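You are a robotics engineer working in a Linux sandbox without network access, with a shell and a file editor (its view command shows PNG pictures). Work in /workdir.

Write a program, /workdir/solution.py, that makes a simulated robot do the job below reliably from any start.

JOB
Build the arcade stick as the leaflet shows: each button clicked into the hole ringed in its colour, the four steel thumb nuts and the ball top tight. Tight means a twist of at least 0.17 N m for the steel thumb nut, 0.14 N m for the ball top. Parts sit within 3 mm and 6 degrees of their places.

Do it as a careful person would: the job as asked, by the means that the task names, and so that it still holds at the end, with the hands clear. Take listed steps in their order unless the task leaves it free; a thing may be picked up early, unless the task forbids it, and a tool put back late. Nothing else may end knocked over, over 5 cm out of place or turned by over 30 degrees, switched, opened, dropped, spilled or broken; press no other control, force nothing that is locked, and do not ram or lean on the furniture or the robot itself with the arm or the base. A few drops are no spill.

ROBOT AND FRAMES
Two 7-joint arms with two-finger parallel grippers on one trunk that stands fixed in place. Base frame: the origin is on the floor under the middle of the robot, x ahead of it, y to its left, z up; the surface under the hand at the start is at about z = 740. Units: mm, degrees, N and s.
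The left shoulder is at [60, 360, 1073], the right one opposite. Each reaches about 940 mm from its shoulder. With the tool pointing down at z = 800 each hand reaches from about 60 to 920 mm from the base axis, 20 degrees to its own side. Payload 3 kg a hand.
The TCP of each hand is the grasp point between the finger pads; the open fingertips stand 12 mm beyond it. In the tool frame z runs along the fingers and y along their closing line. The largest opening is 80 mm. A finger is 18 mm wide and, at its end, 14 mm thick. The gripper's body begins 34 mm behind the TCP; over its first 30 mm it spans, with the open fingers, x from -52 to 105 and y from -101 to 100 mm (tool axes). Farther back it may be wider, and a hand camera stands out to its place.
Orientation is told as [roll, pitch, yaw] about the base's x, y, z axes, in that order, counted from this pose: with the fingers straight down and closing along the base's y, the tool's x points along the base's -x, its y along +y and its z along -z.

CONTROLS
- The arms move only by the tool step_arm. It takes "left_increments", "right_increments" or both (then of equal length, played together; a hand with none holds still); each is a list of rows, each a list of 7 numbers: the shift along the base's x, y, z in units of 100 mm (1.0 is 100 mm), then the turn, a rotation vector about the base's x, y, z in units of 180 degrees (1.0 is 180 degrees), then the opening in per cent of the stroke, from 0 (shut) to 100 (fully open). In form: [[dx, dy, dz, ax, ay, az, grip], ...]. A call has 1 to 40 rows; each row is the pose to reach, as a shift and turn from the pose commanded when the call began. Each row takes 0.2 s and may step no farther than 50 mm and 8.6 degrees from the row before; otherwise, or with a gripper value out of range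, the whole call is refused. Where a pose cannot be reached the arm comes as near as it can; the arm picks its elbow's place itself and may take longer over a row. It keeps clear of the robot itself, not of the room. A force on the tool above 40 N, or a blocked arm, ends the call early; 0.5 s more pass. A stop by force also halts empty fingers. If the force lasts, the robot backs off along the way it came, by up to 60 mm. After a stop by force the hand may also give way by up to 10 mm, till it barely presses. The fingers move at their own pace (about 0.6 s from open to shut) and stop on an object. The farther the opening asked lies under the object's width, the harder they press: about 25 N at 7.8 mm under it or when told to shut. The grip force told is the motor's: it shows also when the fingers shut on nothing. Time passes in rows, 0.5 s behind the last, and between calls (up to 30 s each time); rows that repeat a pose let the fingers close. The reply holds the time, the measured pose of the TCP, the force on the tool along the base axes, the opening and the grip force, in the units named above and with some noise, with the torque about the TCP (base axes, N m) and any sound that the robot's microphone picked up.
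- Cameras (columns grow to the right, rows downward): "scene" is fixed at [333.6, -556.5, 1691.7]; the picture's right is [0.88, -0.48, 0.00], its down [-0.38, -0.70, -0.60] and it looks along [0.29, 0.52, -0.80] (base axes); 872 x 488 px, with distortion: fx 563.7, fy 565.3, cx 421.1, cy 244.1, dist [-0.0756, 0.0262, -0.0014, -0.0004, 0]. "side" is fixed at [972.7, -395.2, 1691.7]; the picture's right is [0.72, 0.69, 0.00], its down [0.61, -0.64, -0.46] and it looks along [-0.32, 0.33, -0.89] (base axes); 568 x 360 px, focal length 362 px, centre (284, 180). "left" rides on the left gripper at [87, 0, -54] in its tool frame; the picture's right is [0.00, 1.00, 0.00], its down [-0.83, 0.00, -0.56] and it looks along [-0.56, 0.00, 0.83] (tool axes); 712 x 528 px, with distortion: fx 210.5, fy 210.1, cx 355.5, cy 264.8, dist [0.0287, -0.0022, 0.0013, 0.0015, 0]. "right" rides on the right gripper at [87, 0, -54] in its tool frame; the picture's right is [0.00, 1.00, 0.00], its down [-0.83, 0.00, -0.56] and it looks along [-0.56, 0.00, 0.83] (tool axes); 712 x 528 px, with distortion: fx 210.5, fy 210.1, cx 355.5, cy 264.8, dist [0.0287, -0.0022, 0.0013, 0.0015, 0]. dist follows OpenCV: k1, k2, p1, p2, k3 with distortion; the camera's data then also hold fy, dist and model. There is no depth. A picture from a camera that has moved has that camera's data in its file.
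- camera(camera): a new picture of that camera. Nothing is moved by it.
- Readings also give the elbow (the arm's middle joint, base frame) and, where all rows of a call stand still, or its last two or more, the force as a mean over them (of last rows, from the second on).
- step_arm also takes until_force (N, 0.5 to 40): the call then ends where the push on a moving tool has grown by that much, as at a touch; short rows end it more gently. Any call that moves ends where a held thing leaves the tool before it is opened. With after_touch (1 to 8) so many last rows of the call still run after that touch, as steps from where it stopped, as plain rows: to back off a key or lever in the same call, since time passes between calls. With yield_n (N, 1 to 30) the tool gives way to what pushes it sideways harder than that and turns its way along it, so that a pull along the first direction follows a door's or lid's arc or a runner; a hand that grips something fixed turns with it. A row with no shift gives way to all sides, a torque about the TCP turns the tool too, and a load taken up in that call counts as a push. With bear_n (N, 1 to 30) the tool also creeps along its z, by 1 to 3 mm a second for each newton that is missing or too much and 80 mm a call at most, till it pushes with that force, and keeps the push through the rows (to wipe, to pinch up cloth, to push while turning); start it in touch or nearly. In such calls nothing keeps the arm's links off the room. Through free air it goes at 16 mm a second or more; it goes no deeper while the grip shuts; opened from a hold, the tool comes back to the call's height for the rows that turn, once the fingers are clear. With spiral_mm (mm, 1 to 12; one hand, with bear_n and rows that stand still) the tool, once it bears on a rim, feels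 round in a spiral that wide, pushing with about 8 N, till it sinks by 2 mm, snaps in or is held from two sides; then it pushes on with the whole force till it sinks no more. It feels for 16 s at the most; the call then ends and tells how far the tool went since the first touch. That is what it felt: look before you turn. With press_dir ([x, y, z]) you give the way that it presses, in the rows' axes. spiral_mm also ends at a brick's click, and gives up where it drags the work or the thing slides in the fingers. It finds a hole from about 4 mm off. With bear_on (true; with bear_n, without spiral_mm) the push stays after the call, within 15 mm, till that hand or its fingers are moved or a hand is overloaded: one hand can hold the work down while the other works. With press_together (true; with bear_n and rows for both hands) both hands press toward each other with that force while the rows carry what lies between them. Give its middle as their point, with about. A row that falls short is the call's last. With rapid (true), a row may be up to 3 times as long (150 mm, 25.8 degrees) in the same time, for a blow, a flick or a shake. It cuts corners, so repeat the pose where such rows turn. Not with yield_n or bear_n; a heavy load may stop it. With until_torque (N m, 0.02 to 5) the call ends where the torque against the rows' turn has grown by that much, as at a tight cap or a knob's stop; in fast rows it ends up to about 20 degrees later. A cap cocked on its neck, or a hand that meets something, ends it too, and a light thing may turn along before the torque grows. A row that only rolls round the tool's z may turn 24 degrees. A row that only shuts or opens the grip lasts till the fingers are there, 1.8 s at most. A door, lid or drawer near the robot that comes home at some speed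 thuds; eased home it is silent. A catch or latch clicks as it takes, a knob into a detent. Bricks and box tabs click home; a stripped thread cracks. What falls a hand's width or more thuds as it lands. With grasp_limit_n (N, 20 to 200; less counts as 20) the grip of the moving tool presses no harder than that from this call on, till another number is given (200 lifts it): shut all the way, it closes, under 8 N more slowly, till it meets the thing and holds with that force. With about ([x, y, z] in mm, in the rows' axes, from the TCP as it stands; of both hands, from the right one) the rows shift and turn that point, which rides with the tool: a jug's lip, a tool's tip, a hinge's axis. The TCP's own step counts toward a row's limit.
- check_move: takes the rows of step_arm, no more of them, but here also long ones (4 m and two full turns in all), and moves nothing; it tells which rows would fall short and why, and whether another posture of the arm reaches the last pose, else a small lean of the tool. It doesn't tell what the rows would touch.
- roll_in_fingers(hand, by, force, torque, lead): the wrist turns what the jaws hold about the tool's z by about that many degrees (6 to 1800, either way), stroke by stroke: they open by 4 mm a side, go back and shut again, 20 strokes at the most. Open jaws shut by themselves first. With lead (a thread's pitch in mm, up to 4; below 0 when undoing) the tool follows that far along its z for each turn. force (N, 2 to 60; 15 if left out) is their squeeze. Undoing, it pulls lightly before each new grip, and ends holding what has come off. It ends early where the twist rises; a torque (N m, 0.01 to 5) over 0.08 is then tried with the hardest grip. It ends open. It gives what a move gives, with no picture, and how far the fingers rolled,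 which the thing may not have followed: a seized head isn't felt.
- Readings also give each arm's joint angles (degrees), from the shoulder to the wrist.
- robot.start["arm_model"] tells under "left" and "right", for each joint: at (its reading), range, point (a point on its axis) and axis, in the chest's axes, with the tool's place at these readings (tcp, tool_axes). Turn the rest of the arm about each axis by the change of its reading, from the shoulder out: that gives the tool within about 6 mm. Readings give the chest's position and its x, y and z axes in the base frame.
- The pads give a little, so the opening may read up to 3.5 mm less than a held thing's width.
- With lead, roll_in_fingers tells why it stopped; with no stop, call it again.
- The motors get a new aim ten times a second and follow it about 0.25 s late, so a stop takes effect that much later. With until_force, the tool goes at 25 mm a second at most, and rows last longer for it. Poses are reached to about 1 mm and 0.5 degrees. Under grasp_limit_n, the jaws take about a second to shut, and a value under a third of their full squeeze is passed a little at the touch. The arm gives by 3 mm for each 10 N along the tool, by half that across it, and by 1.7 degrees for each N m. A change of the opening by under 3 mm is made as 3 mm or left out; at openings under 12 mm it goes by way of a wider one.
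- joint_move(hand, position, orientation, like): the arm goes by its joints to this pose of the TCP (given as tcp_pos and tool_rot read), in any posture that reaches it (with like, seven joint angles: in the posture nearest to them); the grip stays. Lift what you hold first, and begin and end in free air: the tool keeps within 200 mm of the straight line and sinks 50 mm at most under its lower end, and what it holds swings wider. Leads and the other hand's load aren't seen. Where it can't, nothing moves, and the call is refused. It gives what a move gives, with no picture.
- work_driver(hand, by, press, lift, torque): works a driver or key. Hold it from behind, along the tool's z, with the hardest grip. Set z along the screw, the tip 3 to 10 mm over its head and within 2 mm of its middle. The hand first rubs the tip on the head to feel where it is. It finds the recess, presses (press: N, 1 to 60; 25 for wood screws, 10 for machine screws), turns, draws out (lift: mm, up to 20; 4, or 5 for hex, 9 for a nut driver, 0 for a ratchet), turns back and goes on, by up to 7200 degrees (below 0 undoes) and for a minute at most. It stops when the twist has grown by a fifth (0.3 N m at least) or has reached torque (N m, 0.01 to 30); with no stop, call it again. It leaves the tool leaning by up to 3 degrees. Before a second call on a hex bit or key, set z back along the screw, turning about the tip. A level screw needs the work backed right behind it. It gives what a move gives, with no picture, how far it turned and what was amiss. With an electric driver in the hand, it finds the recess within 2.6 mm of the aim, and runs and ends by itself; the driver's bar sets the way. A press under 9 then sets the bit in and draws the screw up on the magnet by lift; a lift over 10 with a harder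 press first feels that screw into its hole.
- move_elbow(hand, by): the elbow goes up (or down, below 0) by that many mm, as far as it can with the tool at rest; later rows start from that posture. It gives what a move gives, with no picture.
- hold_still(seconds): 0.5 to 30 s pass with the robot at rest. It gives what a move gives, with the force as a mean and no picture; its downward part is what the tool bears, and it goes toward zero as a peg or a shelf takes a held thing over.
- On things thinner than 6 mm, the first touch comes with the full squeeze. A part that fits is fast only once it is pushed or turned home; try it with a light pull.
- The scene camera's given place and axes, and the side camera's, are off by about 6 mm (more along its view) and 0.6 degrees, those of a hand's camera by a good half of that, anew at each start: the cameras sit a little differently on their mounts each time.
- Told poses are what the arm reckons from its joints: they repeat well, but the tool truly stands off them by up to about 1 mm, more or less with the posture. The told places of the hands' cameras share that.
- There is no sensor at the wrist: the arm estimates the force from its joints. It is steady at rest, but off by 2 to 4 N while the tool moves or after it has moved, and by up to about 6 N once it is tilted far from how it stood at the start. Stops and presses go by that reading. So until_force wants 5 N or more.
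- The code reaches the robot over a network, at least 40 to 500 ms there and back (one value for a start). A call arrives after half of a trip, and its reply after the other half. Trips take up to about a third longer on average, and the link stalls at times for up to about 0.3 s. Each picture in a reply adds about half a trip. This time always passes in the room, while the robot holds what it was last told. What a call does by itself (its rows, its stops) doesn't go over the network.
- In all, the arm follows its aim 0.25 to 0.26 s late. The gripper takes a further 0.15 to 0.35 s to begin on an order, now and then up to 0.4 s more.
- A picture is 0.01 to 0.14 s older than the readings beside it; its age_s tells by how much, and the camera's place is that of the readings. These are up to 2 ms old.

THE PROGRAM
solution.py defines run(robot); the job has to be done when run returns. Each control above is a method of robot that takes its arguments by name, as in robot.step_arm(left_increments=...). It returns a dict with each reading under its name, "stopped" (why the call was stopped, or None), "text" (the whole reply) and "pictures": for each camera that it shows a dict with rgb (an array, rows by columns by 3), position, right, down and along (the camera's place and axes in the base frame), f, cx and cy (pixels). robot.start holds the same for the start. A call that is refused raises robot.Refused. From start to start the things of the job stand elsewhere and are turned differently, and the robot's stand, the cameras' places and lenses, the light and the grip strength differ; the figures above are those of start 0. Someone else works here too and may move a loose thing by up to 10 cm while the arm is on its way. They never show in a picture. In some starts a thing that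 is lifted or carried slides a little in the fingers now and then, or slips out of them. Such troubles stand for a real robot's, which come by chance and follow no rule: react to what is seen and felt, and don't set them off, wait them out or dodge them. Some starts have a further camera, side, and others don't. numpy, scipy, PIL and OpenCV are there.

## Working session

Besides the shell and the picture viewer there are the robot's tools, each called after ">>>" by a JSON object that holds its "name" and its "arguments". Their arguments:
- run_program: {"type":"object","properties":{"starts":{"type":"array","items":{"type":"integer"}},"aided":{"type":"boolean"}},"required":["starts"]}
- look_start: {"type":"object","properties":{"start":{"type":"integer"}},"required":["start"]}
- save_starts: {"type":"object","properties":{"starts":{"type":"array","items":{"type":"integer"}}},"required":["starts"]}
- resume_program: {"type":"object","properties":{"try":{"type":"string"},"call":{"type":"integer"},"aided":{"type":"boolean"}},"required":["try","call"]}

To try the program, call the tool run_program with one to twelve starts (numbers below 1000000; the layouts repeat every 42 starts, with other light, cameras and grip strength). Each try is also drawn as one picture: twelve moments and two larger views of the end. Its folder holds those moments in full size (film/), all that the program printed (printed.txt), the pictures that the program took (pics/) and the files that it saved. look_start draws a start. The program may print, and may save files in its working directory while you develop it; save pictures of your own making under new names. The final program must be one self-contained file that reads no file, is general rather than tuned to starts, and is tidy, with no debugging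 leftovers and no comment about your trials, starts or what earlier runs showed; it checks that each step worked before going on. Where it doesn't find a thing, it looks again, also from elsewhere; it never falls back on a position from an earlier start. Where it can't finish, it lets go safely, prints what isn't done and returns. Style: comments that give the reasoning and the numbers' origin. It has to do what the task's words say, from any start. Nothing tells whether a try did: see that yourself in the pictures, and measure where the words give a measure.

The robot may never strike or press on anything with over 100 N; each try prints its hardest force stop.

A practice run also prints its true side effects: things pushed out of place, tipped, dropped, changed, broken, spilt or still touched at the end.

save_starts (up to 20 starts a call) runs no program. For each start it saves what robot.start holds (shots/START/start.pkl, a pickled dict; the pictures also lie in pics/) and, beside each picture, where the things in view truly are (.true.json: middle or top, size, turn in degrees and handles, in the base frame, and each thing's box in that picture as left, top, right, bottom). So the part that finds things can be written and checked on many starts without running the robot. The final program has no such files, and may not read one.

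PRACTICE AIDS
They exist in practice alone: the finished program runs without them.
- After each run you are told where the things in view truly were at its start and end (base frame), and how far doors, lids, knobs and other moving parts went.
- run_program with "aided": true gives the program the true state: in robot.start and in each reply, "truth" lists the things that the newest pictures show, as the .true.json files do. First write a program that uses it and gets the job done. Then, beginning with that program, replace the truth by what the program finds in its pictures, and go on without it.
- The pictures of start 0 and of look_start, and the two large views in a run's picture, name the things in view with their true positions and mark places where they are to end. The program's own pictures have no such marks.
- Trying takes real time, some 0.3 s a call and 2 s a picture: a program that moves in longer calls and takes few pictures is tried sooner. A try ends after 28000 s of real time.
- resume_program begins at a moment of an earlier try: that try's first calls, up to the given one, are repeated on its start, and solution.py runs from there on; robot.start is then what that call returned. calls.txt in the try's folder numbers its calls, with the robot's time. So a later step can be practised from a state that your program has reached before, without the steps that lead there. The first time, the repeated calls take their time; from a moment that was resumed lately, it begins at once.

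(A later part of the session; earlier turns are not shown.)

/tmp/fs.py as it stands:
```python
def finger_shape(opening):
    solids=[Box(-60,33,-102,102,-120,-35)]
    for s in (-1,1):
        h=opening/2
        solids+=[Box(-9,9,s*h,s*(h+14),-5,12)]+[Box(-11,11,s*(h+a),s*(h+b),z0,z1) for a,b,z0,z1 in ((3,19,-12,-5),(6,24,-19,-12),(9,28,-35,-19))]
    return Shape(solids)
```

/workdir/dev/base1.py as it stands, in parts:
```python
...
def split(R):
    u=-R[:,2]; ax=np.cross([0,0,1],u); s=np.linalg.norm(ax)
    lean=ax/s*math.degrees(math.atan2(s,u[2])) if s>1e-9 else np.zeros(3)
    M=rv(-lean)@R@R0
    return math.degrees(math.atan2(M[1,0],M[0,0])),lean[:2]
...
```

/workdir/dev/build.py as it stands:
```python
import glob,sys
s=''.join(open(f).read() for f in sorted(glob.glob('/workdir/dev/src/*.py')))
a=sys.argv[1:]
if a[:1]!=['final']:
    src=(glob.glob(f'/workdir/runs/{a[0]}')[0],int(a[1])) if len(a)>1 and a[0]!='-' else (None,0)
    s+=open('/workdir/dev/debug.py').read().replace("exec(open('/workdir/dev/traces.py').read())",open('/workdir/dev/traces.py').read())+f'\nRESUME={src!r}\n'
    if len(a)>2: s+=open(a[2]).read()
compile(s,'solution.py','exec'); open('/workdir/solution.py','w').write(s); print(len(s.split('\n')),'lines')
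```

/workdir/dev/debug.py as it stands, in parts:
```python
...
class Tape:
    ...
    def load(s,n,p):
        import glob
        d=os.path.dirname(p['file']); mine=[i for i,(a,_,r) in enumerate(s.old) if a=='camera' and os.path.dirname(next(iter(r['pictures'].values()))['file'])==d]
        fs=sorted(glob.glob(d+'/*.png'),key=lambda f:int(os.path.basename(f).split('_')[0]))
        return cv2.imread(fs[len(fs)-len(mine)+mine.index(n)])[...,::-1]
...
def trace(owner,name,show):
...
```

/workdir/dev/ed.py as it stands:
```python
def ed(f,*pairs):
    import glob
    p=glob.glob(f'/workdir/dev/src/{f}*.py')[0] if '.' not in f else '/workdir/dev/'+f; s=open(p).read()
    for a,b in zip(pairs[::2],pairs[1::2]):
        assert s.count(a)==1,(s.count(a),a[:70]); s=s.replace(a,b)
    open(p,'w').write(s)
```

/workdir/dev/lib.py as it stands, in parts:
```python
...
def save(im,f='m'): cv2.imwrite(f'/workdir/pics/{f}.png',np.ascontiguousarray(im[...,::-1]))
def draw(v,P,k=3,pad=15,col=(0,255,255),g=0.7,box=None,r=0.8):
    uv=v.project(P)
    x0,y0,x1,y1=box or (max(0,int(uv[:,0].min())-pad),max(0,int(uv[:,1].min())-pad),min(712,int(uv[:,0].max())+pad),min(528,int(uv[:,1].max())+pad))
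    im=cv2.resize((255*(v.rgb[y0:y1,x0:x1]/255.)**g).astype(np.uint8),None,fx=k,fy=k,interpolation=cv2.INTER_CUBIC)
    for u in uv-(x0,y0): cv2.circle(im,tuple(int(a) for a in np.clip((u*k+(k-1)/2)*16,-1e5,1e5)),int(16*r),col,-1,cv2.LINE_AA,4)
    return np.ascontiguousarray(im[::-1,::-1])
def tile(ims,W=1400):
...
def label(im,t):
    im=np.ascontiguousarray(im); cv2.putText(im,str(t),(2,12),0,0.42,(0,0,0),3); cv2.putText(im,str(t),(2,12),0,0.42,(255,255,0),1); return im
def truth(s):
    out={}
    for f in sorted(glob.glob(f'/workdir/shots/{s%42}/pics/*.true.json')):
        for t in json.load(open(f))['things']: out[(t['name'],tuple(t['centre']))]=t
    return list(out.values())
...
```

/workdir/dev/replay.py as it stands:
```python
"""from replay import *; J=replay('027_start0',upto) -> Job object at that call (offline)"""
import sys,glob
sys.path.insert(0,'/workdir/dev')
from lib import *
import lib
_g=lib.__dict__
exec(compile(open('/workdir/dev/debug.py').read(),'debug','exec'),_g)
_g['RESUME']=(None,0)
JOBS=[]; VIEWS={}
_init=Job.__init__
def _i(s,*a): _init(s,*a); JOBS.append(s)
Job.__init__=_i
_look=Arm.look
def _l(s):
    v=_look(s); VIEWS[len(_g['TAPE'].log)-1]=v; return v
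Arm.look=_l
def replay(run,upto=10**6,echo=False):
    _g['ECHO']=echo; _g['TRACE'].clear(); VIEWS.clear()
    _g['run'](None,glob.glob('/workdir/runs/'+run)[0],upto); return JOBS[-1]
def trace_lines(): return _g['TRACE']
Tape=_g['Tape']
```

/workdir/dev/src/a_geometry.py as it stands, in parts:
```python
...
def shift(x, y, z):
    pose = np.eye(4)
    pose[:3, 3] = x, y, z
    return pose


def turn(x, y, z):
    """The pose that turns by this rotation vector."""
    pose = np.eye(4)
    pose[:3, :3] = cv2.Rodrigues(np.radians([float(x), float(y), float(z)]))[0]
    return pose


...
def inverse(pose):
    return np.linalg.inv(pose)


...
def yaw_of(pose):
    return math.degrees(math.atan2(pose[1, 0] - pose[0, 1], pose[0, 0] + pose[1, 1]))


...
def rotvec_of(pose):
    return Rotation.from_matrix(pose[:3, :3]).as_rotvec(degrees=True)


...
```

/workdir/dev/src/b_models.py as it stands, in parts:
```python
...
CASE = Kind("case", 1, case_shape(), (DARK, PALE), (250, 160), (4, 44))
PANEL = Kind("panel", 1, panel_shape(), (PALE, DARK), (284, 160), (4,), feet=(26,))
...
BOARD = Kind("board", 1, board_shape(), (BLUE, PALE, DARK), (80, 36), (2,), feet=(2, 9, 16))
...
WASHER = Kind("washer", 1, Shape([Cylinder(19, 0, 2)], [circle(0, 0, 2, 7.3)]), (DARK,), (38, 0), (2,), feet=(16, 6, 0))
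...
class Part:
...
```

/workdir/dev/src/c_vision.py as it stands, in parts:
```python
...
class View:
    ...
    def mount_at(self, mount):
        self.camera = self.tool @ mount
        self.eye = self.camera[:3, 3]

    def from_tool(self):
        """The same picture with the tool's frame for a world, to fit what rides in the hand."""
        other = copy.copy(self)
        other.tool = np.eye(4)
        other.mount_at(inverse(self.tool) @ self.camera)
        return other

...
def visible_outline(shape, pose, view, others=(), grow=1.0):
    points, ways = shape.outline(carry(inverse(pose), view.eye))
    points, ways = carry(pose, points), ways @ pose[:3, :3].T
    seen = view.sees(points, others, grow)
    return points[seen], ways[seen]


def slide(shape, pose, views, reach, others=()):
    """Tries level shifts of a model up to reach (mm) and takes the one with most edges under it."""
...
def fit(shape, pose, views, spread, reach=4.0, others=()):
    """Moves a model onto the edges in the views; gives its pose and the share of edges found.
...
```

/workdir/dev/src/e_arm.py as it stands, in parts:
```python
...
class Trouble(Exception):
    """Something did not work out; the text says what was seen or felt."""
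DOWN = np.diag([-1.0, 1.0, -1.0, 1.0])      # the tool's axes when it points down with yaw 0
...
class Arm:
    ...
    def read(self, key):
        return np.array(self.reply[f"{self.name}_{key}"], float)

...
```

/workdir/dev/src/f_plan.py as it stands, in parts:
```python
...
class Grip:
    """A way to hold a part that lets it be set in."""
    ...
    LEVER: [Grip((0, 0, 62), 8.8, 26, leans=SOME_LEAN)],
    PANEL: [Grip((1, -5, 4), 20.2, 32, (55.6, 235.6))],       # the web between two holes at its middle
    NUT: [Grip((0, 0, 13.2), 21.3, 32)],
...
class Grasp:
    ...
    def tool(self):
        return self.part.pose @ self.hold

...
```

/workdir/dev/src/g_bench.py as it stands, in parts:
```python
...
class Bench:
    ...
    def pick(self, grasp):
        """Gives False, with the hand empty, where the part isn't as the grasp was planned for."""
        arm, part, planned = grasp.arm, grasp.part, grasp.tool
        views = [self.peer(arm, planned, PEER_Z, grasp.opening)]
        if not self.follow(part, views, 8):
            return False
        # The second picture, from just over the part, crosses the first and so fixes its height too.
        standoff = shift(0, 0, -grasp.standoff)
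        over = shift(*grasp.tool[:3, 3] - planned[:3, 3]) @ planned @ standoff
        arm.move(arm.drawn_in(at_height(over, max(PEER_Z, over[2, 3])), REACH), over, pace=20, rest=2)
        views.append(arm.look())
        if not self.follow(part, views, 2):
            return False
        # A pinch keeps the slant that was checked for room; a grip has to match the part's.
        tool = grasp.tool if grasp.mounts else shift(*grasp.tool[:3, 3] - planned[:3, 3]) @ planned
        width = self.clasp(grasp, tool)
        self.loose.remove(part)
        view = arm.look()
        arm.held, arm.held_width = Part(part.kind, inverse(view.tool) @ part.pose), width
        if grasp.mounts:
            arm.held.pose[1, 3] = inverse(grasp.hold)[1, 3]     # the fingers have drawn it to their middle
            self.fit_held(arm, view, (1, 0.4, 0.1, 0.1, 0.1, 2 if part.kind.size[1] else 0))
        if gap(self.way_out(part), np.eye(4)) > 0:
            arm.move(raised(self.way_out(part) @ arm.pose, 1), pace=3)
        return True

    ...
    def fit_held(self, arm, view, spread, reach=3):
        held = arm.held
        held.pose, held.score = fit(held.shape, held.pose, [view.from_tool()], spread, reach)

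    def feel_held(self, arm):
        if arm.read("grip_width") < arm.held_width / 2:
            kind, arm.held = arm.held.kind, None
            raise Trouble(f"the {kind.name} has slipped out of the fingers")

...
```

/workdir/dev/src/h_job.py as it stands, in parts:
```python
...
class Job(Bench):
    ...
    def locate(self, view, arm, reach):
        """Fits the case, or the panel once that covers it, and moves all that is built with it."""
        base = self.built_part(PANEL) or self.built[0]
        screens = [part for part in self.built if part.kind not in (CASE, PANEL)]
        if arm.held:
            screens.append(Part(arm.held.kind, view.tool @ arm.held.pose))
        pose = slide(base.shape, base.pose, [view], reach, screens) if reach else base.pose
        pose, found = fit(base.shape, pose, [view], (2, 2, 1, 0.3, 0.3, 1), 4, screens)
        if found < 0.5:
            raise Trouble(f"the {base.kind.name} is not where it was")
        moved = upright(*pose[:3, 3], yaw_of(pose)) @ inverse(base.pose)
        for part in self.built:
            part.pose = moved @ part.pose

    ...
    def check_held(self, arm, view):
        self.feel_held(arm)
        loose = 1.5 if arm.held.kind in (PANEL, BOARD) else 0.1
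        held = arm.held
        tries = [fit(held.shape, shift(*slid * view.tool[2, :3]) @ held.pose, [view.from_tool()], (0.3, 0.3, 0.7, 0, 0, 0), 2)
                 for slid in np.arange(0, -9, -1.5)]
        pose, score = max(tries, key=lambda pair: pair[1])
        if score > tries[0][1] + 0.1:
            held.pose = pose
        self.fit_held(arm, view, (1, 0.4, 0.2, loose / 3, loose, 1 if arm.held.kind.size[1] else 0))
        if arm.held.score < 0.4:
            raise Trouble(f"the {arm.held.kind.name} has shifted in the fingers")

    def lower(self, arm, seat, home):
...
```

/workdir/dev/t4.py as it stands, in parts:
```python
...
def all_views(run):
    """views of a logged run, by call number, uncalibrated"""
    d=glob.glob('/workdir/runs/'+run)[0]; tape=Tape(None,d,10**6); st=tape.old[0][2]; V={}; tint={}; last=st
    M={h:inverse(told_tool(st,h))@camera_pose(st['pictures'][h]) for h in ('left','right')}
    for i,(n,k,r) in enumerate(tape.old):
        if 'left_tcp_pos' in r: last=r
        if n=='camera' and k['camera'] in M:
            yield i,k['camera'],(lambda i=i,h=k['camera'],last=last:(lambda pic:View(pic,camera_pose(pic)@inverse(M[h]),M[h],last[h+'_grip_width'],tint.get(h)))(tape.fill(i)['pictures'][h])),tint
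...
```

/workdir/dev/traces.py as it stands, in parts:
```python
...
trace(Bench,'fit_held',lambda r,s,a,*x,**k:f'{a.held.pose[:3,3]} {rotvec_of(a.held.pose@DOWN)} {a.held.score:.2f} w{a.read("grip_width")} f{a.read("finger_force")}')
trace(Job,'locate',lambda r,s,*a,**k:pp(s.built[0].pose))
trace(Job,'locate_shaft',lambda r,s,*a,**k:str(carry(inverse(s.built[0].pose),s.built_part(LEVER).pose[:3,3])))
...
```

>>> {"name": "run_program", "arguments": {"starts": [5,2,6,8]}}

```text
start 5: the program ran to its end; ended at 392 s after 195 calls; force stops 0; side effects: none; picture: runs/039_start5/film.png
truly, at the start (base frame, mm): lever unit middle [748.0, 185.0, 780.0], turned -96.0 degrees; encoder board middle [796.0, 19.0, 761.0], turned -92.0 degrees; shaft sleeve middle [828.0, -156.0, 757.0], turned 8.0 degrees; dust washer middle [793.0, -92.0, 757.0], turned -92.0 degrees; control panel middle [683.0, 315.0, 768.0], turned 1.0 degrees; steel thumb nut middle [633.0, -365.0, 746.0], turned -121.0 degrees; steel thumb nut middle [438.0, -285.0, 746.0], turned -48.0 degrees; steel thumb nut middle [632.0, -190.0, 746.0], turned 92.0 degrees; steel thumb nut middle [632.0, -300.0, 746.0], turned -158.0 degrees; red arcade button middle [819.0, -434.0, 755.0], turned -109.0 degrees; yellow arcade button middle [422.0, -116.0, 755.0], turned -108.0 degrees; blue arcade button middle [608.0, -251.0, 755.0], turned 87.0 degrees; white arcade button middle [719.0, -293.0, 755.0], turned -152.0 degrees; blue arcade button middle [730.0, -206.0, 755.0], turned 61.0 degrees; white arcade button middle [506.0, -47.0, 755.0], turned -39.0 degrees; red arcade button middle [936.0, -346.0, 755.0], turned -20.0 degrees
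truly, at the end (base frame, mm): lever unit middle [641.0, 77.0, 786.0], turned -90.0 degrees; encoder board middle [640.0, -45.0, 760.0], turned -90.0 degrees; shaft sleeve middle [828.0, -156.0, 757.0], turned 8.0 degrees; dust washer middle [793.0, -92.0, 757.0], turned -92.0 degrees; control panel middle [417.0, 60.0, 742.0], turned -93.0 degrees; steel thumb nut middle [633.0, -365.0, 746.0], turned -121.0 degrees; steel thumb nut middle [438.0, -285.0, 746.0], turned -48.0 degrees; steel thumb nut middle [632.0, -190.0, 746.0], turned 92.0 degrees; steel thumb nut middle [632.0, -300.0, 746.0], turned -158.0 degrees; red arcade button middle [819.0, -434.0, 755.0], turned -109.0 degrees; yellow arcade button middle [422.0, -116.0, 755.0], turned -108.0 degrees; blue arcade button middle [608.0, -251.0, 755.0], turned 87.0 degrees; white arcade button middle [719.0, -293.0, 755.0], turned -152.0 degrees; blue arcade button middle [730.0, -206.0, 755.0], turned 61.0 degrees; white arcade button middle [509.0, -47.0, 755.0], turned -38.0 degrees; red arcade button middle [936.0, -346.0, 755.0], turned -20.0 degrees
panel: the panel has shifted in the fingers; trying again
panel: there is no way to grasp the panel; trying again
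panel: there is no way to grasp the panel; trying again
Not done: the panel could not be set in
calls 196 real 233 cpu 50

start 2: the program ran to its end; ended at 313 s after 153 calls; force stops 1, the hardest at 47 N; side effects: none; picture: runs/039_start2/film.png
truly, at the start (base frame, mm): lever unit middle [764.0, 248.0, 780.0], turned -69.0 degrees; encoder board middle [737.0, 100.0, 761.0], turned -94.0 degrees; shaft sleeve middle [764.0, -177.0, 757.0], turned 147.0 degrees; dust washer middle [729.0, -10.0, 757.0], turned -94.0 degrees; control panel middle [610.0, 404.0, 768.0], turned -2.0 degrees; steel thumb nut middle [348.0, -172.0, 746.0], turned -85.0 degrees; steel thumb nut middle [632.0, -110.0, 746.0], turned 4.0 degrees; steel thumb nut middle [649.0, -343.0, 746.0], turned -6.0 degrees; steel thumb nut middle [439.0, -314.0, 746.0], turned 177.0 degrees; red arcade button middle [401.0, -143.0, 755.0], turned -108.0 degrees; yellow arcade button middle [557.0, -124.0, 755.0], turned 64.0 degrees; blue arcade button middle [437.0, -223.0, 755.0], turned -78.0 degrees; white arcade button middle [776.0, -233.0, 755.0], turned 3.0 degrees; blue arcade button middle [390.0, 133.0, 755.0], turned -144.0 degrees; white arcade button middle [473.0, 10.0, 755.0], turned 163.0 degrees; red arcade button middle [684.0, -122.0, 755.0], turned -121.0 degrees
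truly, at the end (base frame, mm): lever unit middle [591.0, 176.0, 786.0], turned -90.0 degrees; encoder board middle [591.0, 55.0, 760.0], turned -90.0 degrees; shaft sleeve middle [764.0, -177.0, 757.0], turned 147.0 degrees; dust washer middle [729.0, -10.0, 757.0], turned -94.0 degrees; control panel middle [443.0, -64.0, 779.0], turned -90.0 degrees; steel thumb nut middle [348.0, -172.0, 746.0], turned -85.0 degrees; steel thumb nut middle [632.0, -110.0, 746.0], turned 4.0 degrees; steel thumb nut middle [649.0, -343.0, 746.0], turned -6.0 degrees; steel thumb nut middle [439.0, -314.0, 746.0], turned 177.0 degrees; red arcade button middle [403.0, -144.0, 755.0], turned -108.0 degrees; yellow arcade button middle [557.0, -124.0, 755.0], turned 64.0 degrees; blue arcade button middle [437.0, -223.0, 755.0], turned -78.0 degrees; white arcade button middle [776.0, -233.0, 755.0], turned 3.0 degrees; blue arcade button middle [390.0, 133.0, 755.0], turned -144.0 degrees; white arcade button middle [473.0, 10.0, 755.0], turned 163.0 degrees; red arcade button middle [684.0, -122.0, 755.0], turned -121.0 degrees
panel: the case is not where it was; trying again
Not done: the left arm was stopped on its way: stopped in row 4 (left hand): the force on the tool passed its limit at 47 N (the readings are from after the stop); the commanded pose is now the measured one
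calls 154 real 188 cpu 33

start 6: the program ran to its end; ended at 223 s after 130 calls; force stops 0; side effects: as panel is still touched; picture: runs/039_start6/film.png
truly, at the start (base frame, mm): lever unit middle [740.0, 126.0, 780.0], turned 37.0 degrees; encoder board middle [747.0, 10.0, 761.0], turned -90.0 degrees; shaft sleeve middle [449.0, 52.0, 757.0], turned -31.0 degrees; dust washer middle [747.0, -101.0, 757.0], turned -90.0 degrees; control panel middle [628.0, 299.0, 768.0], turned 4.0 degrees; steel thumb nut middle [687.0, -336.0, 746.0], turned 8.0 degrees; steel thumb nut middle [595.0, -251.0, 746.0], turned -174.0 degrees; steel thumb nut middle [670.0, -397.0, 746.0], turned -1.0 degrees; steel thumb nut middle [775.0, -160.0, 746.0], turned 22.0 degrees; red arcade button middle [618.0, -182.0, 755.0], turned 34.0 degrees; yellow arcade button middle [707.0, -184.0, 755.0], turned 171.0 degrees; blue arcade button middle [550.0, -430.0, 755.0], turned -152.0 degrees; white arcade button middle [725.0, -257.0, 755.0], turned -94.0 degrees; blue arcade button middle [378.0, -165.0, 755.0], turned 91.0 degrees; white arcade button middle [541.0, -195.0, 755.0], turned 106.0 degrees; red arcade button middle [427.0, -98.0, 755.0], turned 79.0 degrees
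truly, at the end (base frame, mm): lever unit middle [591.0, 77.0, 786.0], turned 0.0 degrees; encoder board middle [590.0, -45.0, 760.0], turned -90.0 degrees; shaft sleeve middle [450.0, 52.0, 757.0], turned -31.0 degrees; dust washer middle [747.0, -101.0, 757.0], turned -90.0 degrees; control panel middle [385.0, 160.0, 780.0], turned -90.0 degrees; steel thumb nut middle [687.0, -336.0, 746.0], turned 8.0 degrees; steel thumb nut middle [595.0, -251.0, 746.0], turned -174.0 degrees; steel thumb nut middle [670.0, -397.0, 746.0], turned -1.0 degrees; steel thumb nut middle [775.0, -160.0, 746.0], turned 22.0 degrees; red arcade button middle [618.0, -182.0, 755.0], turned 34.0 degrees; yellow arcade button middle [707.0, -184.0, 755.0], turned 171.0 degrees; blue arcade button middle [550.0, -430.0, 755.0], turned -152.0 degrees; white arcade button middle [725.0, -257.0, 755.0], turned -94.0 degrees; blue arcade button middle [378.0, -165.0, 755.0], turned 91.0 degrees; white arcade button middle [541.0, -195.0, 755.0], turned 106.0 degrees; red arcade button middle [427.0, -98.0, 755.0], turned 79.0 degrees
panel: the panel has shifted in the fingers; trying again
Not done: the left arm was stopped on its way: the arm fell short
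^^^^^^^^^^^
  File "solution.py", line 907, in move
    raise Trouble(f"the {self.name} arm was stopped on its way: {why}")
<run_path>.Trouble: the left arm was stopped on its way: the arm fell short

calls 131 real 150 cpu 30

start 8: the program ran to its end; ended at 569 s after 321 calls; force stops 0; side effects: none; picture: runs/039_start8/film.png
truly, at the start (base frame, mm): lever unit middle [758.0, 139.0, 780.0], turned -8.0 degrees; encoder board middle [733.0, 18.0, 761.0], turned -88.0 degrees; shaft sleeve middle [764.0, 83.0, 757.0], turned 86.0 degrees; dust washer middle [737.0, -93.0, 757.0], turned -88.0 degrees; control panel middle [705.0, 283.0, 768.0], turned 2.0 degrees; steel thumb nut middle [376.0, -361.0, 746.0], turned 95.0 degrees; steel thumb nut middle [464.0, -248.0, 746.0], turned 151.0 degrees; steel thumb nut middle [580.0, -167.0, 746.0], turned 109.0 degrees; steel thumb nut middle [634.0, -250.0, 746.0], turned 4.0 degrees; red arcade button middle [619.0, -439.0, 755.0], turned -21.0 degrees; yellow arcade button middle [702.0, -179.0, 755.0], turned -137.0 degrees; blue arcade button middle [783.0, -370.0, 755.0], turned -42.0 degrees; white arcade button middle [485.0, -330.0, 755.0], turned -93.0 degrees; blue arcade button middle [466.0, -194.0, 755.0], turned 14.0 degrees; white arcade button middle [567.0, -227.0, 755.0], turned 40.0 degrees; red arcade button middle [663.0, -378.0, 755.0], turned 172.0 degrees
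truly, at the end (base frame, mm): lever unit middle [591.0, 76.0, 786.0], turned -91.0 degrees; encoder board middle [591.0, -45.0, 760.0], turned -90.0 degrees; shaft sleeve middle [764.0, 83.0, 757.0], turned 86.0 degrees; dust washer middle [737.0, -93.0, 757.0], turned -88.0 degrees; control panel middle [366.0, 78.0, 758.0], turned -92.0 degrees; steel thumb nut middle [376.0, -361.0, 746.0], turned 95.0 degrees; steel thumb nut middle [464.0, -248.0, 746.0], turned 151.0 degrees; steel thumb nut middle [580.0, -167.0, 746.0], turned 109.0 degrees; steel thumb nut middle [634.0, -250.0, 746.0], turned 4.0 degrees; red arcade button middle [619.0, -439.0, 755.0], turned -21.0 degrees; yellow arcade button middle [702.0, -179.0, 755.0], turned -137.0 degrees; blue arcade button middle [783.0, -370.0, 755.0], turned -42.0 degrees; white arcade button middle [485.0, -330.0, 755.0], turned -93.0 degrees; blue arcade button middle [466.0, -194.0, 755.0], turned 14.0 degrees; white arcade button middle [567.0, -227.0, 755.0], turned 40.0 degrees; red arcade button middle [663.0, -378.0, 755.0], turned 172.0 degrees
panel: the panel has shifted in the fingers; trying again
panel: no loose panel is to be seen; trying again
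panel: no loose panel is to be seen; trying again
Not done: the panel could not be set in
calls 322 real 338 cpu 74
```

```bash
cd /workdir/runs; for s in 5 2 6 8; do echo == $s; grep -n "" 039_start$s/trace.txt | cut -d: -f2- | awk '/panel mounting/{f=1} f' | head -9 | cut -c1-200; done
```

```text
== 5
107 215s best_grasp panel mounting=True left cost 1.1 w20.2 at (683.8,310.2,769.5) y56.3 t0.1 to (639.6,-0.7,789.3) y-34.4 t0.0
110 221s follow (682.8,315.1,765.5) y0.7 t0.1 0.84 True
112 225s follow (682.7,315.3,765.7) y0.6 t0.0 0.84 True
115 231s touch left 0.3 (684.3,311.3,770.0) y56.1 t0.3 F[ 1.2 -1.9  1.5]  
117 233s fit_held [-2.93  3.66  4.36] [-0.02  0.39 55.33] 0.35 w19.9 f23.9
117 233s pick ok
120 240s fit_held [-3.03  3.52  4.33] [-0.26  0.31 55.45] 0.32 w19.9 f24.2
120 240s mount TROUBLE the panel has shifted in the fingers
124 250s touch left 21.2 (410.5,59.7,757.5) y-35.0 t0.7 F[ 0.1 -2.2 -2. ] stop 
== 2
135 270s best_grasp panel mounting=True left cost 1.1 w20.2 at (611.5,399.3,769.6) y53.7 t0.1 to (590.3,99.6,789.3) y-34.4 t0.0
138 276s follow (610.3,404.6,765.4) y-1.9 t0.1 0.88 True
140 280s follow (610.2,404.6,765.5) y-1.9 t0.1 0.81 True
143 286s touch left 0.1 (611.3,399.1,769.6) y53.6 t0.2 F[ 0.1 -2.5  2. ]  
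145 288s fit_held [-3.94  3.5   4.25] [-0.07 -0.22 58.  ] 0.96 w19.8 f44.8
145 288s pick ok
148 296s fit_held [-3.84  3.44  4.18] [-0.1  -0.26 58.07] 0.96 w19.4 f44.9
148 296s locate TROUBLE the case is not where it was
148 296s mount TROUBLE the case is not where it was
== 6
113 191s best_grasp panel mounting=True left cost 1.1 w20.2 at (628.9,294.6,769.4) y59.4 t0.0 to (589.6,-0.3,789.4) y-34.3 t0.0
116 197s follow (627.4,299.4,765.1) y3.8 t0.0 0.83 True
118 200s follow (627.4,299.5,765.3) y3.8 t0.1 0.84 True
121 205s touch left -0.4 (628.7,294.6,768.9) y59.4 t0.1 F[ 0.8  0.3 -0.4]  
123 207s fit_held [-3.95  3.51  3.61] [-0.2   0.01 57.98] 0.98 w20.2 f22.0
123 207s pick ok
126 214s fit_held [-4.    3.47  3.55] [ 0.06  0.22 57.97] 0.32 w20.1 f21.7
126 214s mount TROUBLE the panel has shifted in the fingers
129 222s put_down TROUBLE the left arm was stopped on its way: the arm fell short
== 8
91 159s best_grasp panel mounting=True left cost 1.1 w20.2 at (707.1,278.4,770.1) y57.5 t0.1 to (590.3,-0.6,789.7) y-34.2 t0.0
94 166s follow (706.0,283.7,766.0) y1.9 t0.0 0.84 True
96 169s follow (705.9,283.8,766.0) y1.9 t0.1 0.84 True
99 174s touch left 0.2 (707.6,278.8,770.2) y57.4 t0.1 F[0.2 0.2 0.4]  
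101 176s fit_held [-2.95  3.62  4.3 ] [-0.05  0.16 55.55] 0.33 w19.5 f42.2
101 176s pick ok
104 182s fit_held [-3.05  3.66  4.27] [ 0.28  0.53 55.64] 0.29 w19.5 f41.8
104 182s mount TROUBLE the panel has shifted in the fingers
108 192s touch left 25.3 (362.1,78.1,761.6) y-34.4 t2.6 F[ 0.8  0.9 -0.9] stop 
```

```bash
cd /workdir/dev; cat v1.py; cat > t15.py <<'E'
from replay import *
ims=[]
for run,c in (('039_start5',120),('039_start2',148),('039_start6',126)):
    J=replay(run,c); v=VIEWS[c]; a=J.at_work
    im=draw(v,np.vstack([visible_outline(PANEL.shape,v.tool@a.held.pose,v)[0]]),k=1,box=(0,0,712,528),r=0.7)
    ims.append(label(im,run))
    if '2' in run[-1]:
        ims.append(draw(v,visible_outline(CASE.shape,J.built[0].pose,v,[Part(PANEL,v.tool@a.held.pose)]+J.built[1:])[0],k=1,box=(0,0,712,528),r=0.7))
save(tile(ims,1430))
E
time python3 t15.py
```

```text
import sys,glob,pickle,cv2,numpy as np
# usage: v1.py run call[:x0,y0,x1,y1] ...   shows pictures (turned upright) of those calls
from lib import *
def pics(run):
    d=glob.glob('/workdir/runs/'+run)[0]; log=pickle.load(open(d+'/log.pkl','rb'))
    cams=[i for i,(a,_,r) in enumerate(log) if a=='camera' and d.split('/')[-1] in d and os.path.dirname(next(iter(r['pictures'].values()))['file'])==os.path.dirname(next(iter([r for a,_,r in log if a=='camera'][-1]['pictures'].values()))['file'])]
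    fs=sorted(glob.glob(d+'/pics/*.png'),key=lambda f:int(os.path.basename(f).split('_')[0]))
    return dict(zip(cams,fs[len(fs)-len(cams):]))
import os
if __name__=='__main__':
    P=pics(sys.argv[1]); ims=[]; k=float(os.environ.get('K',1.5)); box=os.environ.get('BOX','180,130,540,420')
    for a in sys.argv[2:]:
        c,_,b=a.partition(':'); c=int(c); c=min(P,key=lambda i:abs(i-c)+0.1*(i>c))
        x0,y0,x1,y1=map(int,(b or box).split(',')); im=cv2.imread(P[c])[...,::-1][::-1,::-1]
        im=(255*(im[y0:y1,x0:x1]/255.)**0.75).astype(np.uint8)
        ims.append(label(cv2.resize(im,None,fx=k,fy=k,interpolation=cv2.INTER_CUBIC),c))
    save(tile(ims,int(os.environ.get('W',1400))))
panel: the panel has shifted in the fingers; trying again
panel: the case is not where it was; trying again
panel: the panel has shifted in the fingers; trying again
real	1m30.466s
user	1m41.275s
sys	0m0.699s
```

View /workdir/pics/m.png

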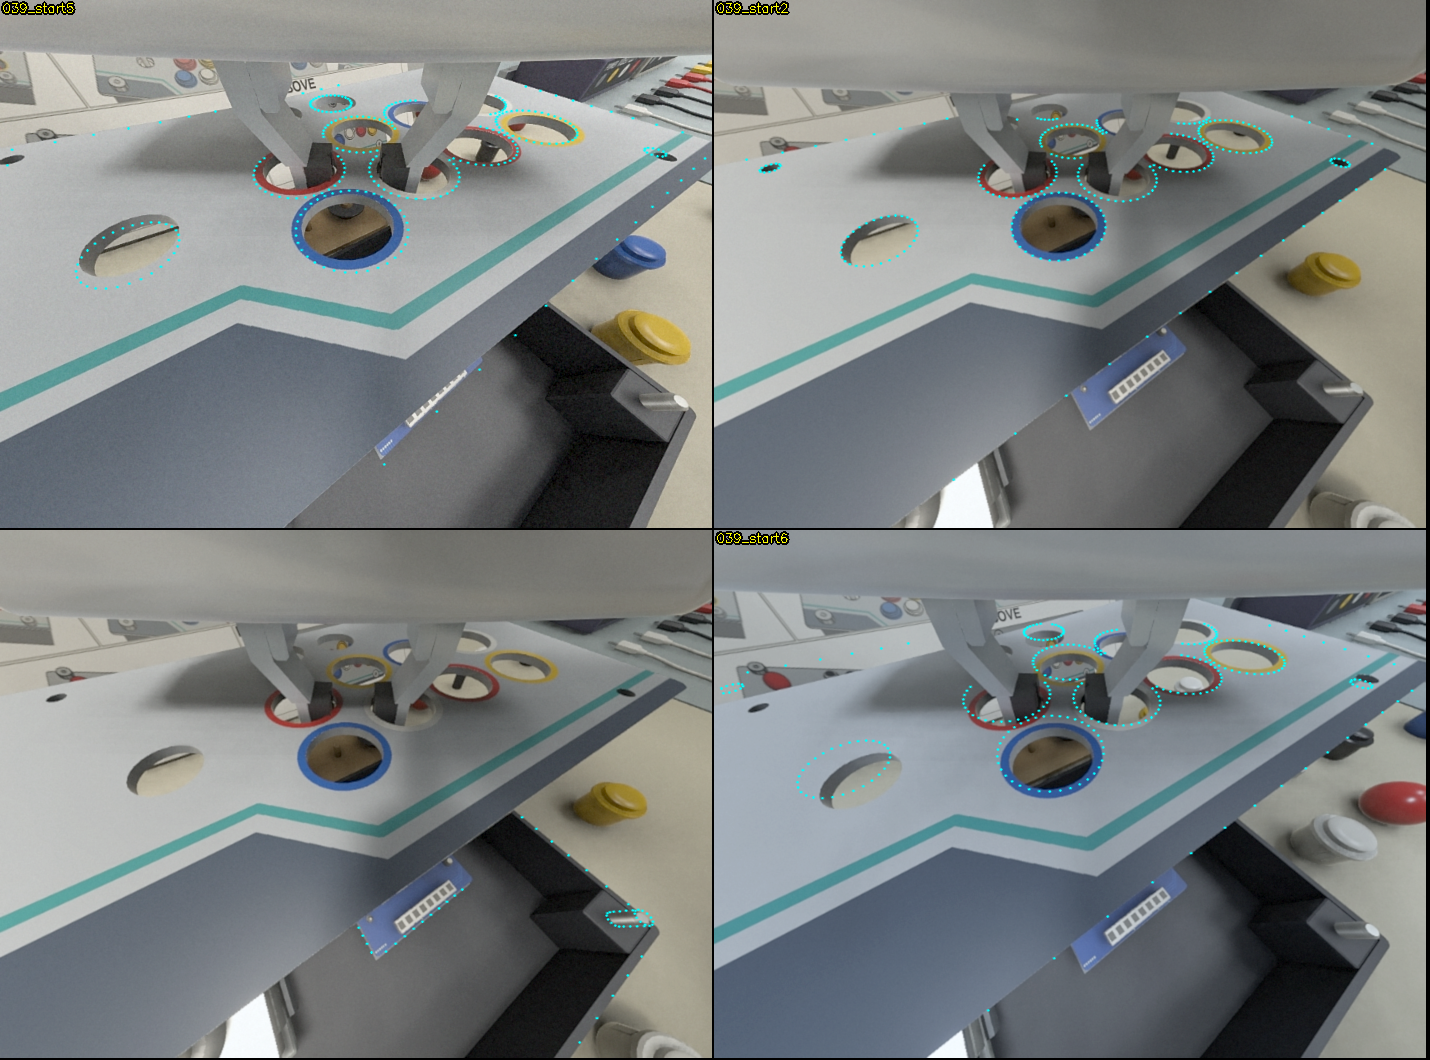

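```bash
cd /workdir/dev; cat > t16.py <<'E'
from t4 import *
import re
def mount_from_trace(run,h):
    t=[l for l in open(glob.glob('/workdir/runs/'+run)[0]+'/trace.txt') if ' survey case' in l][0]
    v=[np.array(x.split(),float) for x in re.findall(r'\[([^\]]*)\]',t)]
    return v[0:2] if h=='right' else v[2:4]
def view_at(run,call):
    for i,h,f,tint in all_views(run):
        if i==call:
            tint[h]=np.zeros(2); v=f(); p,r=mount_from_trace(run,h); M=inverse(v.tool)@v.camera; M=turn(*r)@M; M[:3,3]=p; v.mount_at(M); return v
if __name__=='__main__':
  for run,c in (('039_start6',123),('039_start6',126),('039_start5',117),('039_start5',120),('039_start8',101),('039_start8',104),('039_start2',148)):
    v=view_at(run,c).from_tool(); P0=shift(-3.95,3.51,3.61)@turn(0,0,58)@DOWN
    R=[]
    for ry in range(-8,9,2):
        for z in (0,3,6):
            p,s=fit(PANEL.shape,shift(0,0,z)@turn(0,ry,0)@P0,[v],(2,1,2,1,2,2),8)
            R.append((s,ry,z,p))
    R.sort(key=lambda r:-r[0]); s,ry,z,p=R[0]; print(run,c,round(s,2),p[:3,3],rotvec_of(p@inverse(P0)),sum(r[0]>s-0.05 for r in R),[ (r[1],r[2]) for r in R if r[0]>s-0.05])
E
time python3 t16.py; grep -h locate /workdir/runs/039_start[25]/trace.txt; python3 -c "
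from lib import *
print([t['name'] for t in truth(5)])"
```

```text
039_start6 123 0.98 [-3.94  3.5   3.59] [-0.17 -0.1  -0.02] 9 [(-4, 0), (-4, 3), (-2, 0), (0, 3), (4, 0), (0, 0), (2, 0), (-2, 3), (-6, 3)]
039_start6 126 0.97 [-3.88  3.32  6.78] [ 2.33 -0.04  0.01] 3 [(-4, 3), (-2, 3), (0, 3)]
039_start5 117 0.99 [-4.03  3.52  4.37] [-0.19  0.3  -0.27] 9 [(-4, 0), (-2, 0), (-2, 3), (0, 0), (0, 3), (2, 0), (2, 3), (4, 0), (-4, 3)]
039_start5 120 0.97 [-3.98  3.47  4.36] [-0.19  0.29 -0.17] 8 [(-4, 3), (-2, 0), (-2, 3), (0, 0), (0, 3), (2, 0), (2, 3), (4, 0)]
039_start8 101 1.0 [-4.2   3.47  4.35] [-0.1   0.03  0.01] 10 [(-4, 0), (2, 0), (-6, 3), (-4, 3), (-2, 0), (-2, 3), (0, 0), (0, 3), (2, 3), (4, 0)]
039_start8 104 0.97 [-4.12  3.47  4.33] [-0.11  0.03  0.02] 8 [(-4, 0), (-4, 3), (0, 3), (-2, 0), (-2, 3), (0, 0), (2, 0), (4, 0)]
039_start2 148 0.96 [-3.84  3.45  4.19] [ 0.04 -0.28  0.07] 9 [(-6, 3), (4, 0), (-4, 0), (-4, 3), (-2, 0), (-2, 3), (0, 0), (0, 3), (2, 0)]
79 163s locate (595.0,100.3,739.4) y-89.9 t0.0
81 167s locate (595.1,100.6,739.5) y-90.0 t0.0
88 180s locate (595.1,100.1,739.5) y-89.8 t0.0
124 251s locate (595.6,100.7,739.5) y-90.0 t0.0
126 255s locate (595.3,101.0,739.6) y-89.9 t0.0
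134 270s locate (595.3,100.6,739.3) y-90.0 t0.0
148 296s locate TROUBLE the case is not where it was
74 159s locate (644.6,-0.2,739.6) y-90.0 t0.0
76 163s locate (644.3,0.1,739.5) y-90.0 t0.0
83 175s locate (644.5,-0.1,739.5) y-90.0 t0.0
97 198s locate (644.6,0.0,739.2) y-90.0 t0.0
99 202s locate (644.8,-0.0,739.4) y-89.9 t0.0
106 215s locate (644.6,0.3,739.3) y-90.0 t0.0
['lever unit', 'encoder board', 'shaft sleeve', 'dust washer', 'control panel', 'steel thumb nut', 'steel thumb nut', 'steel thumb nut', 'steel thumb nut', 'red arcade button', 'yellow arcade button', 'blue arcade button', 'white arcade button', 'blue arcade button', 'white arcade button', 'red arcade button']
real	0m3.986s
user	0m3.893s
sys	0m0.095s
```

```bash
cd /workdir/dev; python3 - <<'E'
import glob,pickle,numpy as np
for d in sorted(glob.glob('/workdir/runs/0[23]*')):
    try: log=pickle.load(open(d+'/log.pkl','rb'))
    except Exception as e: continue
    out={}
    for n,k,r in log:
        for h in ('left','right'):
            if h+'_finger_force' in r and r[h+'_finger_force']>8 and r[h+'_grip_width']>3 and h+'_increments' in k and k[h+'_increments'][-1][6]==0: out.setdefault(h,{})[round(r[h+'_grip_width'])]=round(r[h+'_finger_force'])
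    if out: print(d[-12:],out)
E
```

```text
s/020_start0 {'right': {22: 21, 21: 21}}
s/021_start0 {'right': {22: 25, 21: 25}}
s/022_start0 {'right': {22: 25, 21: 25, 23: 25}}
s/023_start0 {'right': {23: 25, 13: 25}}
s/024_start0 {'right': {36: 25, 32: 25}}
s/028_start5 {'left': {11: 24, 35: 24, 9: 24, 20: 24, 21: 24}, 'right': {21: 24, 22: 24, 23: 24, 24: 24}}
s/031_start0 {'left': {9: 25}}
s/032_start0 {'left': {9: 25}}
s/033_start0 {'left': {62: 25, 35: 25, 9: 25, 20: 25}}
s/033_start7 {'right': {34: 45, 35: 45}}
s/034_start1 {'left': {35: 22, 34: 22}}
/034_start13 {'right': {35: 34, 34: 34}}
/034_start18 {'left': {45: 32, 35: 33}}
/034_start20 {'right': {34: 42}}
/034_start41 {'right': {43: 29, 35: 29}}
s/034_start5 {'left': {43: 24}}
s/034_start7 {'right': {11: 45}}
s/039_start2 {'left': {35: 45, 8: 45, 20: 45, 19: 45}}
s/039_start5 {'left': {43: 24, 35: 24, 9: 24, 20: 24}}
s/039_start6 {'left': {35: 22, 9: 23, 20: 22}}
s/039_start8 {'left': {35: 42, 8: 42, 20: 42}}
```

```bash
cd /workdir/dev; cat grip.txt | head -20; python3 - <<'E'
import glob,pickle,numpy as np
for d in sorted(glob.glob('/workdir/runs/0*')):
    try: log=pickle.load(open(d+'/log.pkl','rb'))
    except Exception as e: continue
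    try: print(d[-11:],[(round(max(r.get(h+'_finger_force',0) for n,k,r in log))) for h in ('left','right')],end='; ')
    except Exception as e: pass
E
```

```text
1788 1801 [(19.1, 19.3), (18.7, 18.8), (18.8, 18.9)]
1788 1801 [(17.1, 17.0), (17.3, 17.2), (16.5, 17.0)]
1788 1801 [(33.9, 34.3), (33.6, 34.3), (34.3, 35.1)]
1788 1802 [(17.7, 18.1), (18.3, 17.9), (18.1, 18.1)]
1805 1818 [(23.5, 26.3), (23.8, 25.3), (23.5, 25.7)]
1805 1818 [(17.2, 17.2), (17.2, 17.3), (17.1, 17.6)]
/006_start0 [19, 0]; /007_start0 [0, 0]; /008_start0 [0, 26]; /009_start0 [25, 0]; /010_start0 [25, 0]; /011_start0 [25, 0]; /012_start0 [24, 25]; /013_start0 [0, 25]; /014_start0 [0, 26]; /015_start0 [0, 26]; /016_start0 [0, 26]; /017_start0 [0, 26]; /018_start0 [0, 26]; /020_start0 [0, 25]; /021_start0 [0, 25]; /022_start0 [0, 26]; /023_start0 [0, 26]; /024_start0 [0, 26]; 025_start10 [0, 0]; 025_start12 [0, 0]; 025_start13 [0, 0]; /025_start4 [0, 0]; 025_start41 [0, 0]; /025_start5 [0, 0]; /025_start7 [0, 0]; /025_start9 [0, 0]; /027_start0 [0, 0]; /028_start0 [0, 0]; /028_start5 [25, 25]; /029_start0 [20, 0]; /030_start0 [20, 0]; /031_start0 [26, 0]; /032_start0 [26, 0]; /033_start0 [25, 0]; 033_start41 [0, 0]; /033_start5 [0, 0]; /033_start7 [0, 46]; /034_start1 [22, 0]; 034_start13 [0, 35]; 034_start18 [33, 0]; 034_start20 [0, 42]; /034_start4 [0, 0]; 034_start41 [0, 29]; /034_start5 [24, 0]; /034_start7 [0, 45]; /035_start7 [0, 45]; /036_start7 [0, 45]; /037_start7 [0, 45]; /038_start7 [0, 45]; /039_start2 [45, 0]; /039_start5 [25, 0]; /039_start6 [23, 0]; /039_start8 [43, 0]; 
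```

```bash
cd /workdir/dev; python3 - <<'E'
from lib import *
P=shift(-4.0,3.5,4)@turn(0,0,58)@DOWN
H=inverse(P); print(H[:3,3],yaw_of(H@DOWN))
E
grep -h -A1 -E "mounting=True|fit_held" /workdir/runs/028_start5/trace.txt | grep fit_held | cut -c1-110 | tail -28; grep -h fit_held /workdir/runs/039_start[28]/trace.txt | cut -c1-110
```

```text
[ 0.85 -5.25  4.  ] 58.00000000000001
158 291s fit_held [-0.77  0.06 13.98] [ 0.09  0.27 59.93] 0.81 w21.2 f24.4
160 295s fit_held [-0.79  0.05 14.01] [ 0.09  0.27 59.93] 0.71 w21.2 f23.6
205 417s fit_held [ 0.17 -0.13 13.27] [-0.12  0.15 74.72] 0.72 w21.2 f23.8
222 456s fit_held [-0.21  0.02 12.25] [  -0.     -0.03 -104.99] 0.54 w21.2 f23.8
225 464s fit_held [-0.28  0.02 12.25] [  -0.     -0.03 -104.99] 0.61 w21.2 f24.5
227 468s fit_held [-0.3  -0.   12.28] [  -0.01   -0.03 -104.99] 0.54 w21.2 f24.6
274 594s fit_held [ 0.36 -0.04 13.79] [ 0.21  0.11 90.33] 0.78 w21.4 f23.5
277 601s fit_held [ 0.43 -0.02 13.83] [ 0.21  0.11 90.33] 0.65 w21.2 f23.7
279 604s fit_held [ 0.37  0.   13.86] [ 0.22  0.11 90.33] 0.70 w21.2 f24.2
324 727s fit_held [ 4.08 -0.   14.79] [ 14.11  10.65 104.23] 0.67 w21.2 f23.9
339 758s fit_held [ 0.84  0.04 12.9 ] [  0.26   0.32 104.9 ] 0.69 w21.2 f23.8
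342 765s fit_held [ 3.05  0.07 13.05] [  0.25   0.32 104.9 ] 0.40 w21.2 f23.9
344 768s fit_held [ 3.22  0.07 13.11] [  0.25   0.31 104.9 ] 0.53 w21.2 f24.1
389 886s fit_held [ 0.71 -0.   37.68] [-0.15 -0.11 45.2 ] 0.69 w23.3 f23.9
392 894s fit_held [ 0.85  0.02 37.66] [-0.15 -0.11 45.2 ] 0.53 w23.3 f24.3
394 898s fit_held [ 1.02 -0.04 37.6 ] [-0.16 -0.12 45.2 ] 0.60 w23.1 f24.4
412 927s fit_held [ 0.56 -0.11 37.63] [-0.04 -0.09 60.02] 0.59 w23.3 f24.0
415 933s fit_held [ 0.61 -0.14 37.63] [-0.04 -0.1  60.02] 0.47 w23.3 f23.8
417 937s fit_held [ 0.91 -0.18 37.58] [-0.05 -0.11 60.02] 0.58 w23.1 f24.5
439 971s fit_held [ 0.37  0.14 37.67] [-0.47  0.06 74.9 ] 0.69 w23.3 f23.8
442 977s fit_held [ 0.32  0.14 37.66] [-0.47  0.05 74.9 ] 0.60 w23.3 f24.2
444 981s fit_held [ 0.49  0.25 37.64] [-0.48  0.05 74.9 ] 0.63 w23.3 f23.5
461 1010s fit_held [ 0.73  0.04 37.82] [-0.12 -0.13 45.15] 0.48 w23.1 f23.8
464 1016s fit_held [ 0.48 -0.06 37.76] [-0.12 -0.14 45.15] 0.68 w23.1 f23.6
466 1020s fit_held [ 0.68 -0.12 37.75] [-0.13 -0.15 45.15] 0.65 w23.1 f23.8
488 1055s fit_held [-0.1   0.28 38.13] [ -0.41   0.25 105.08] 0.67 w23.3 f23.8
491 1061s fit_held [ 0.03  0.26 38.05] [ -0.42   0.24 105.08] 0.58 w23.5 f23.9
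493 1064s fit_held [ 0.21  0.19 38.  ] [ -0.42   0.24 105.08] 0.58 w23.5 f23.9
76 157s fit_held [-0.45 -0.02 12.41] [-0.15 -0.06  0.25] 0.87 w34.6 f44.8
79 163s fit_held [-0.47 -0.08 12.39] [-0.24 -0.45  0.39] 0.93 w34.6 f45.1
81 167s fit_held [-0.49 -0.14 12.36] [-0.25 -0.56  0.36] 0.85 w34.6 f45.0
121 246s fit_held [ 0.35 -0.04 62.08] [  0.07  -0.05 -44.48] 0.58 w8.4 f45.3
124 251s fit_held [ 0.05 -0.1  62.04] [  0.07  -0.06 -44.49] 0.61 w8.4 f45.0
126 255s fit_held [-0.18 -0.07 61.95] [  0.07  -0.06 -44.84] 0.58 w8.4 f44.9
145 288s fit_held [-3.94  3.5   4.25] [-0.07 -0.22 58.  ] 0.96 w19.8 f44.8
148 296s fit_held [-3.84  3.44  4.18] [-0.1  -0.26 58.07] 0.96 w19.4 f44.9
55 103s fit_held [ 0.44 -0.11 12.91] [ 0.14 -0.07  0.5 ] 0.67 w34.7 f41.8
58 108s fit_held [ 0.29 -0.04 12.85] [ 0.04 -0.48  0.54] 0.67 w34.7 f41.9
60 112s fit_held [-0.5  -0.08 12.76] [-0.03 -2.21  0.32] 0.85 w34.7 f41.5
78 139s fit_held [ 0.75  0.11 62.19] [  -0.08   -0.1  -105.46] 0.56 w8.3 f41.9
81 144s fit_held [-0.06  0.11 62.13] [  -0.07   -0.1  -105.87] 0.63 w8.3 f41.9
83 147s fit_held [-0.13  0.09 62.07] [  -0.07   -0.1  -105.67] 0.70 w8.3 f41.8
101 176s fit_held [-2.95  3.62  4.3 ] [-0.05  0.16 55.55] 0.33 w19.5 f42.2
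104 182s fit_held [-3.05  3.66  4.27] [ 0.28  0.53 55.64] 0.29 w19.5 f41.8
```

```bash
cd /workdir/dev; python3 - <<'E'
import glob,pickle
for d in sorted(glob.glob('/workdir/runs/0[012]*')):
    try: log=pickle.load(open(d+'/log.pkl','rb'))
    except Exception as e: continue
    for n,k,r in log:
        if n=='roll_in_fingers': print(d[-10:],k,[l for l in r['text'].split('\n') if not l.startswith(('left','right','time','chest'))])
E
```

```text
012_start0 {'hand': 'right', 'by': 1800, 'torque': 0.25, 'lead': 1.0} ['stops so far: 1, the hardest at 40 N', 'fingers rolled: 0.0', 'strokes: 0', 'stopped: the grip shut on nothing']
012_start0 {'hand': 'right', 'by': 1800, 'torque': 0.25, 'lead': 1.0} ['stops so far: 1, the hardest at 40 N', 'fingers rolled: 0.0', 'strokes: 0', 'stopped: the jaws are shut, and hold nothing']
012_start0 {'hand': 'right', 'by': 1800, 'torque': 0.25, 'lead': 1.0} ['stops so far: 1, the hardest at 40 N', 'fingers rolled: 0.0', 'strokes: 0', 'stopped: the jaws are shut, and hold nothing']
013_start0 {'hand': 'right', 'by': 1800, 'torque': 0.25, 'lead': 1.0} ['fingers rolled: 910.0', 'strokes: 6']
013_start0 {'hand': 'right', 'by': 1800, 'torque': 0.25, 'lead': 1.0} ['fingers rolled: 1080.0', 'strokes: 7']
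013_start0 {'hand': 'right', 'by': 1800, 'torque': 0.25, 'lead': 1.0} ['fingers rolled: 600.0', 'strokes: 7']
014_start0 {'hand': 'right', 'by': 720, 'torque': 0.25, 'lead': 1.0} ['fingers rolled: 412.0', 'strokes: 10']
018_start0 {'hand': 'right', 'by': 90, 'torque': 0.17, 'lead': 1.0, 'force': 25} ['fingers rolled: 1.0', 'strokes: 2', 'stopped: the twist at the wrist rose to the torque asked for']
018_start0 {'hand': 'right', 'by': 90, 'torque': 0.2, 'lead': 1.0, 'force': 25} ['fingers rolled: 2.0', 'strokes: 2', 'stopped: the twist at the wrist rose to the torque asked for']
021_start0 {'hand': 'right', 'by': 60, 'torque': 0.4, 'force': 60} ['fingers rolled: 60.0', 'strokes: 1']
```

```bash
cd /workdir/dev; python3 - <<'E'
from ed import ed
ed('f','PANEL: [Grip((1, -5, 4), 20.2, 32, (55.6, 235.6))],','PANEL: [Grip((0.85, -5.25, 4), 20, 32, (58, 238))],')
ed('h','''        self.feel_held(arm)
        loose = 1.5 if arm.held.kind in (PANEL, BOARD) else 0.1
        held = arm.held
        tries = [fit(held.shape, shift(*slid * view.tool[2, :3]) @ held.pose, [view.from_tool()], (0.3, 0.3, 0.7, 0, 0, 0), 2)
                 for slid in np.arange(0, -9, -1.5)]
        pose, score = max(tries, key=lambda pair: pair[1])
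        if score > tries[0][1] + 0.1:
            held.pose = pose
        self.fit_held(arm, view, (1, 0.4, 0.2, loose / 3, loose, 1 if arm.held.kind.size[1] else 0))
        if arm.held.score < 0.4:
            raise Trouble(f"the {arm.held.kind.name} has shifted in the fingers")
''','''        """Measures how far the held part has slid down; a thin plate may also tip between the pads."""
        self.feel_held(arm)
        held, flat = arm.held, arm.held.kind in (PANEL, BOARD, WASHER)
        spread, reach = ((0.3, 0.2, 2, 2, 2, 0.5), 6) if flat else ((0.05, 0.05, 1, 0, 0, 0), 2.5)
        tries = [fit(held.shape, shift(*-slid * view.tool[2, :3]) @ held.pose, [view.from_tool()], spread, reach)
                 for slid in np.arange(0, 9, 1.5)]
        pose, score = max(tries, key=lambda pair: pair[1] - 0.03 * np.linalg.norm((pair[0] - held.pose)[:3, 3]))
        if score < 0.35:
            raise Trouble(f"the {held.kind.name} has shifted in the fingers")
        held.pose, held.score = pose, score
''',
'''        pose = slide(base.shape, base.pose, [view], reach, screens) if reach else base.pose
''','''        if arm.held and arm.held.kind is PANEL:     # it hides all but a corner of the case
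            return
        pose = slide(base.shape, base.pose, [view], reach, screens) if reach else base.pose
''')
ed('g','''self.fit_held(arm, view, (1, 0.4, 0.1, 0.1, 0.1, 2 if part.kind.size[1] else 0))''','''self.fit_held(arm, view, (1, 0.4, 0.1, 0.1, 0.1, 2 if part.kind.size[1] else 0), 6 if part.kind is PANEL else 3)''')
ed('traces.py',"trace(Job,'locate',","""trace(Job,'check_held',lambda r,s,a,*x,**k:f'{a.held.pose[:3,3]} {rotvec_of(a.held.pose@DOWN)} {a.held.score:.2f} w{a.read("grip_width")}')
trace(Job,'locate',""")
E
python3 build.py
```

```text
1698 lines
```

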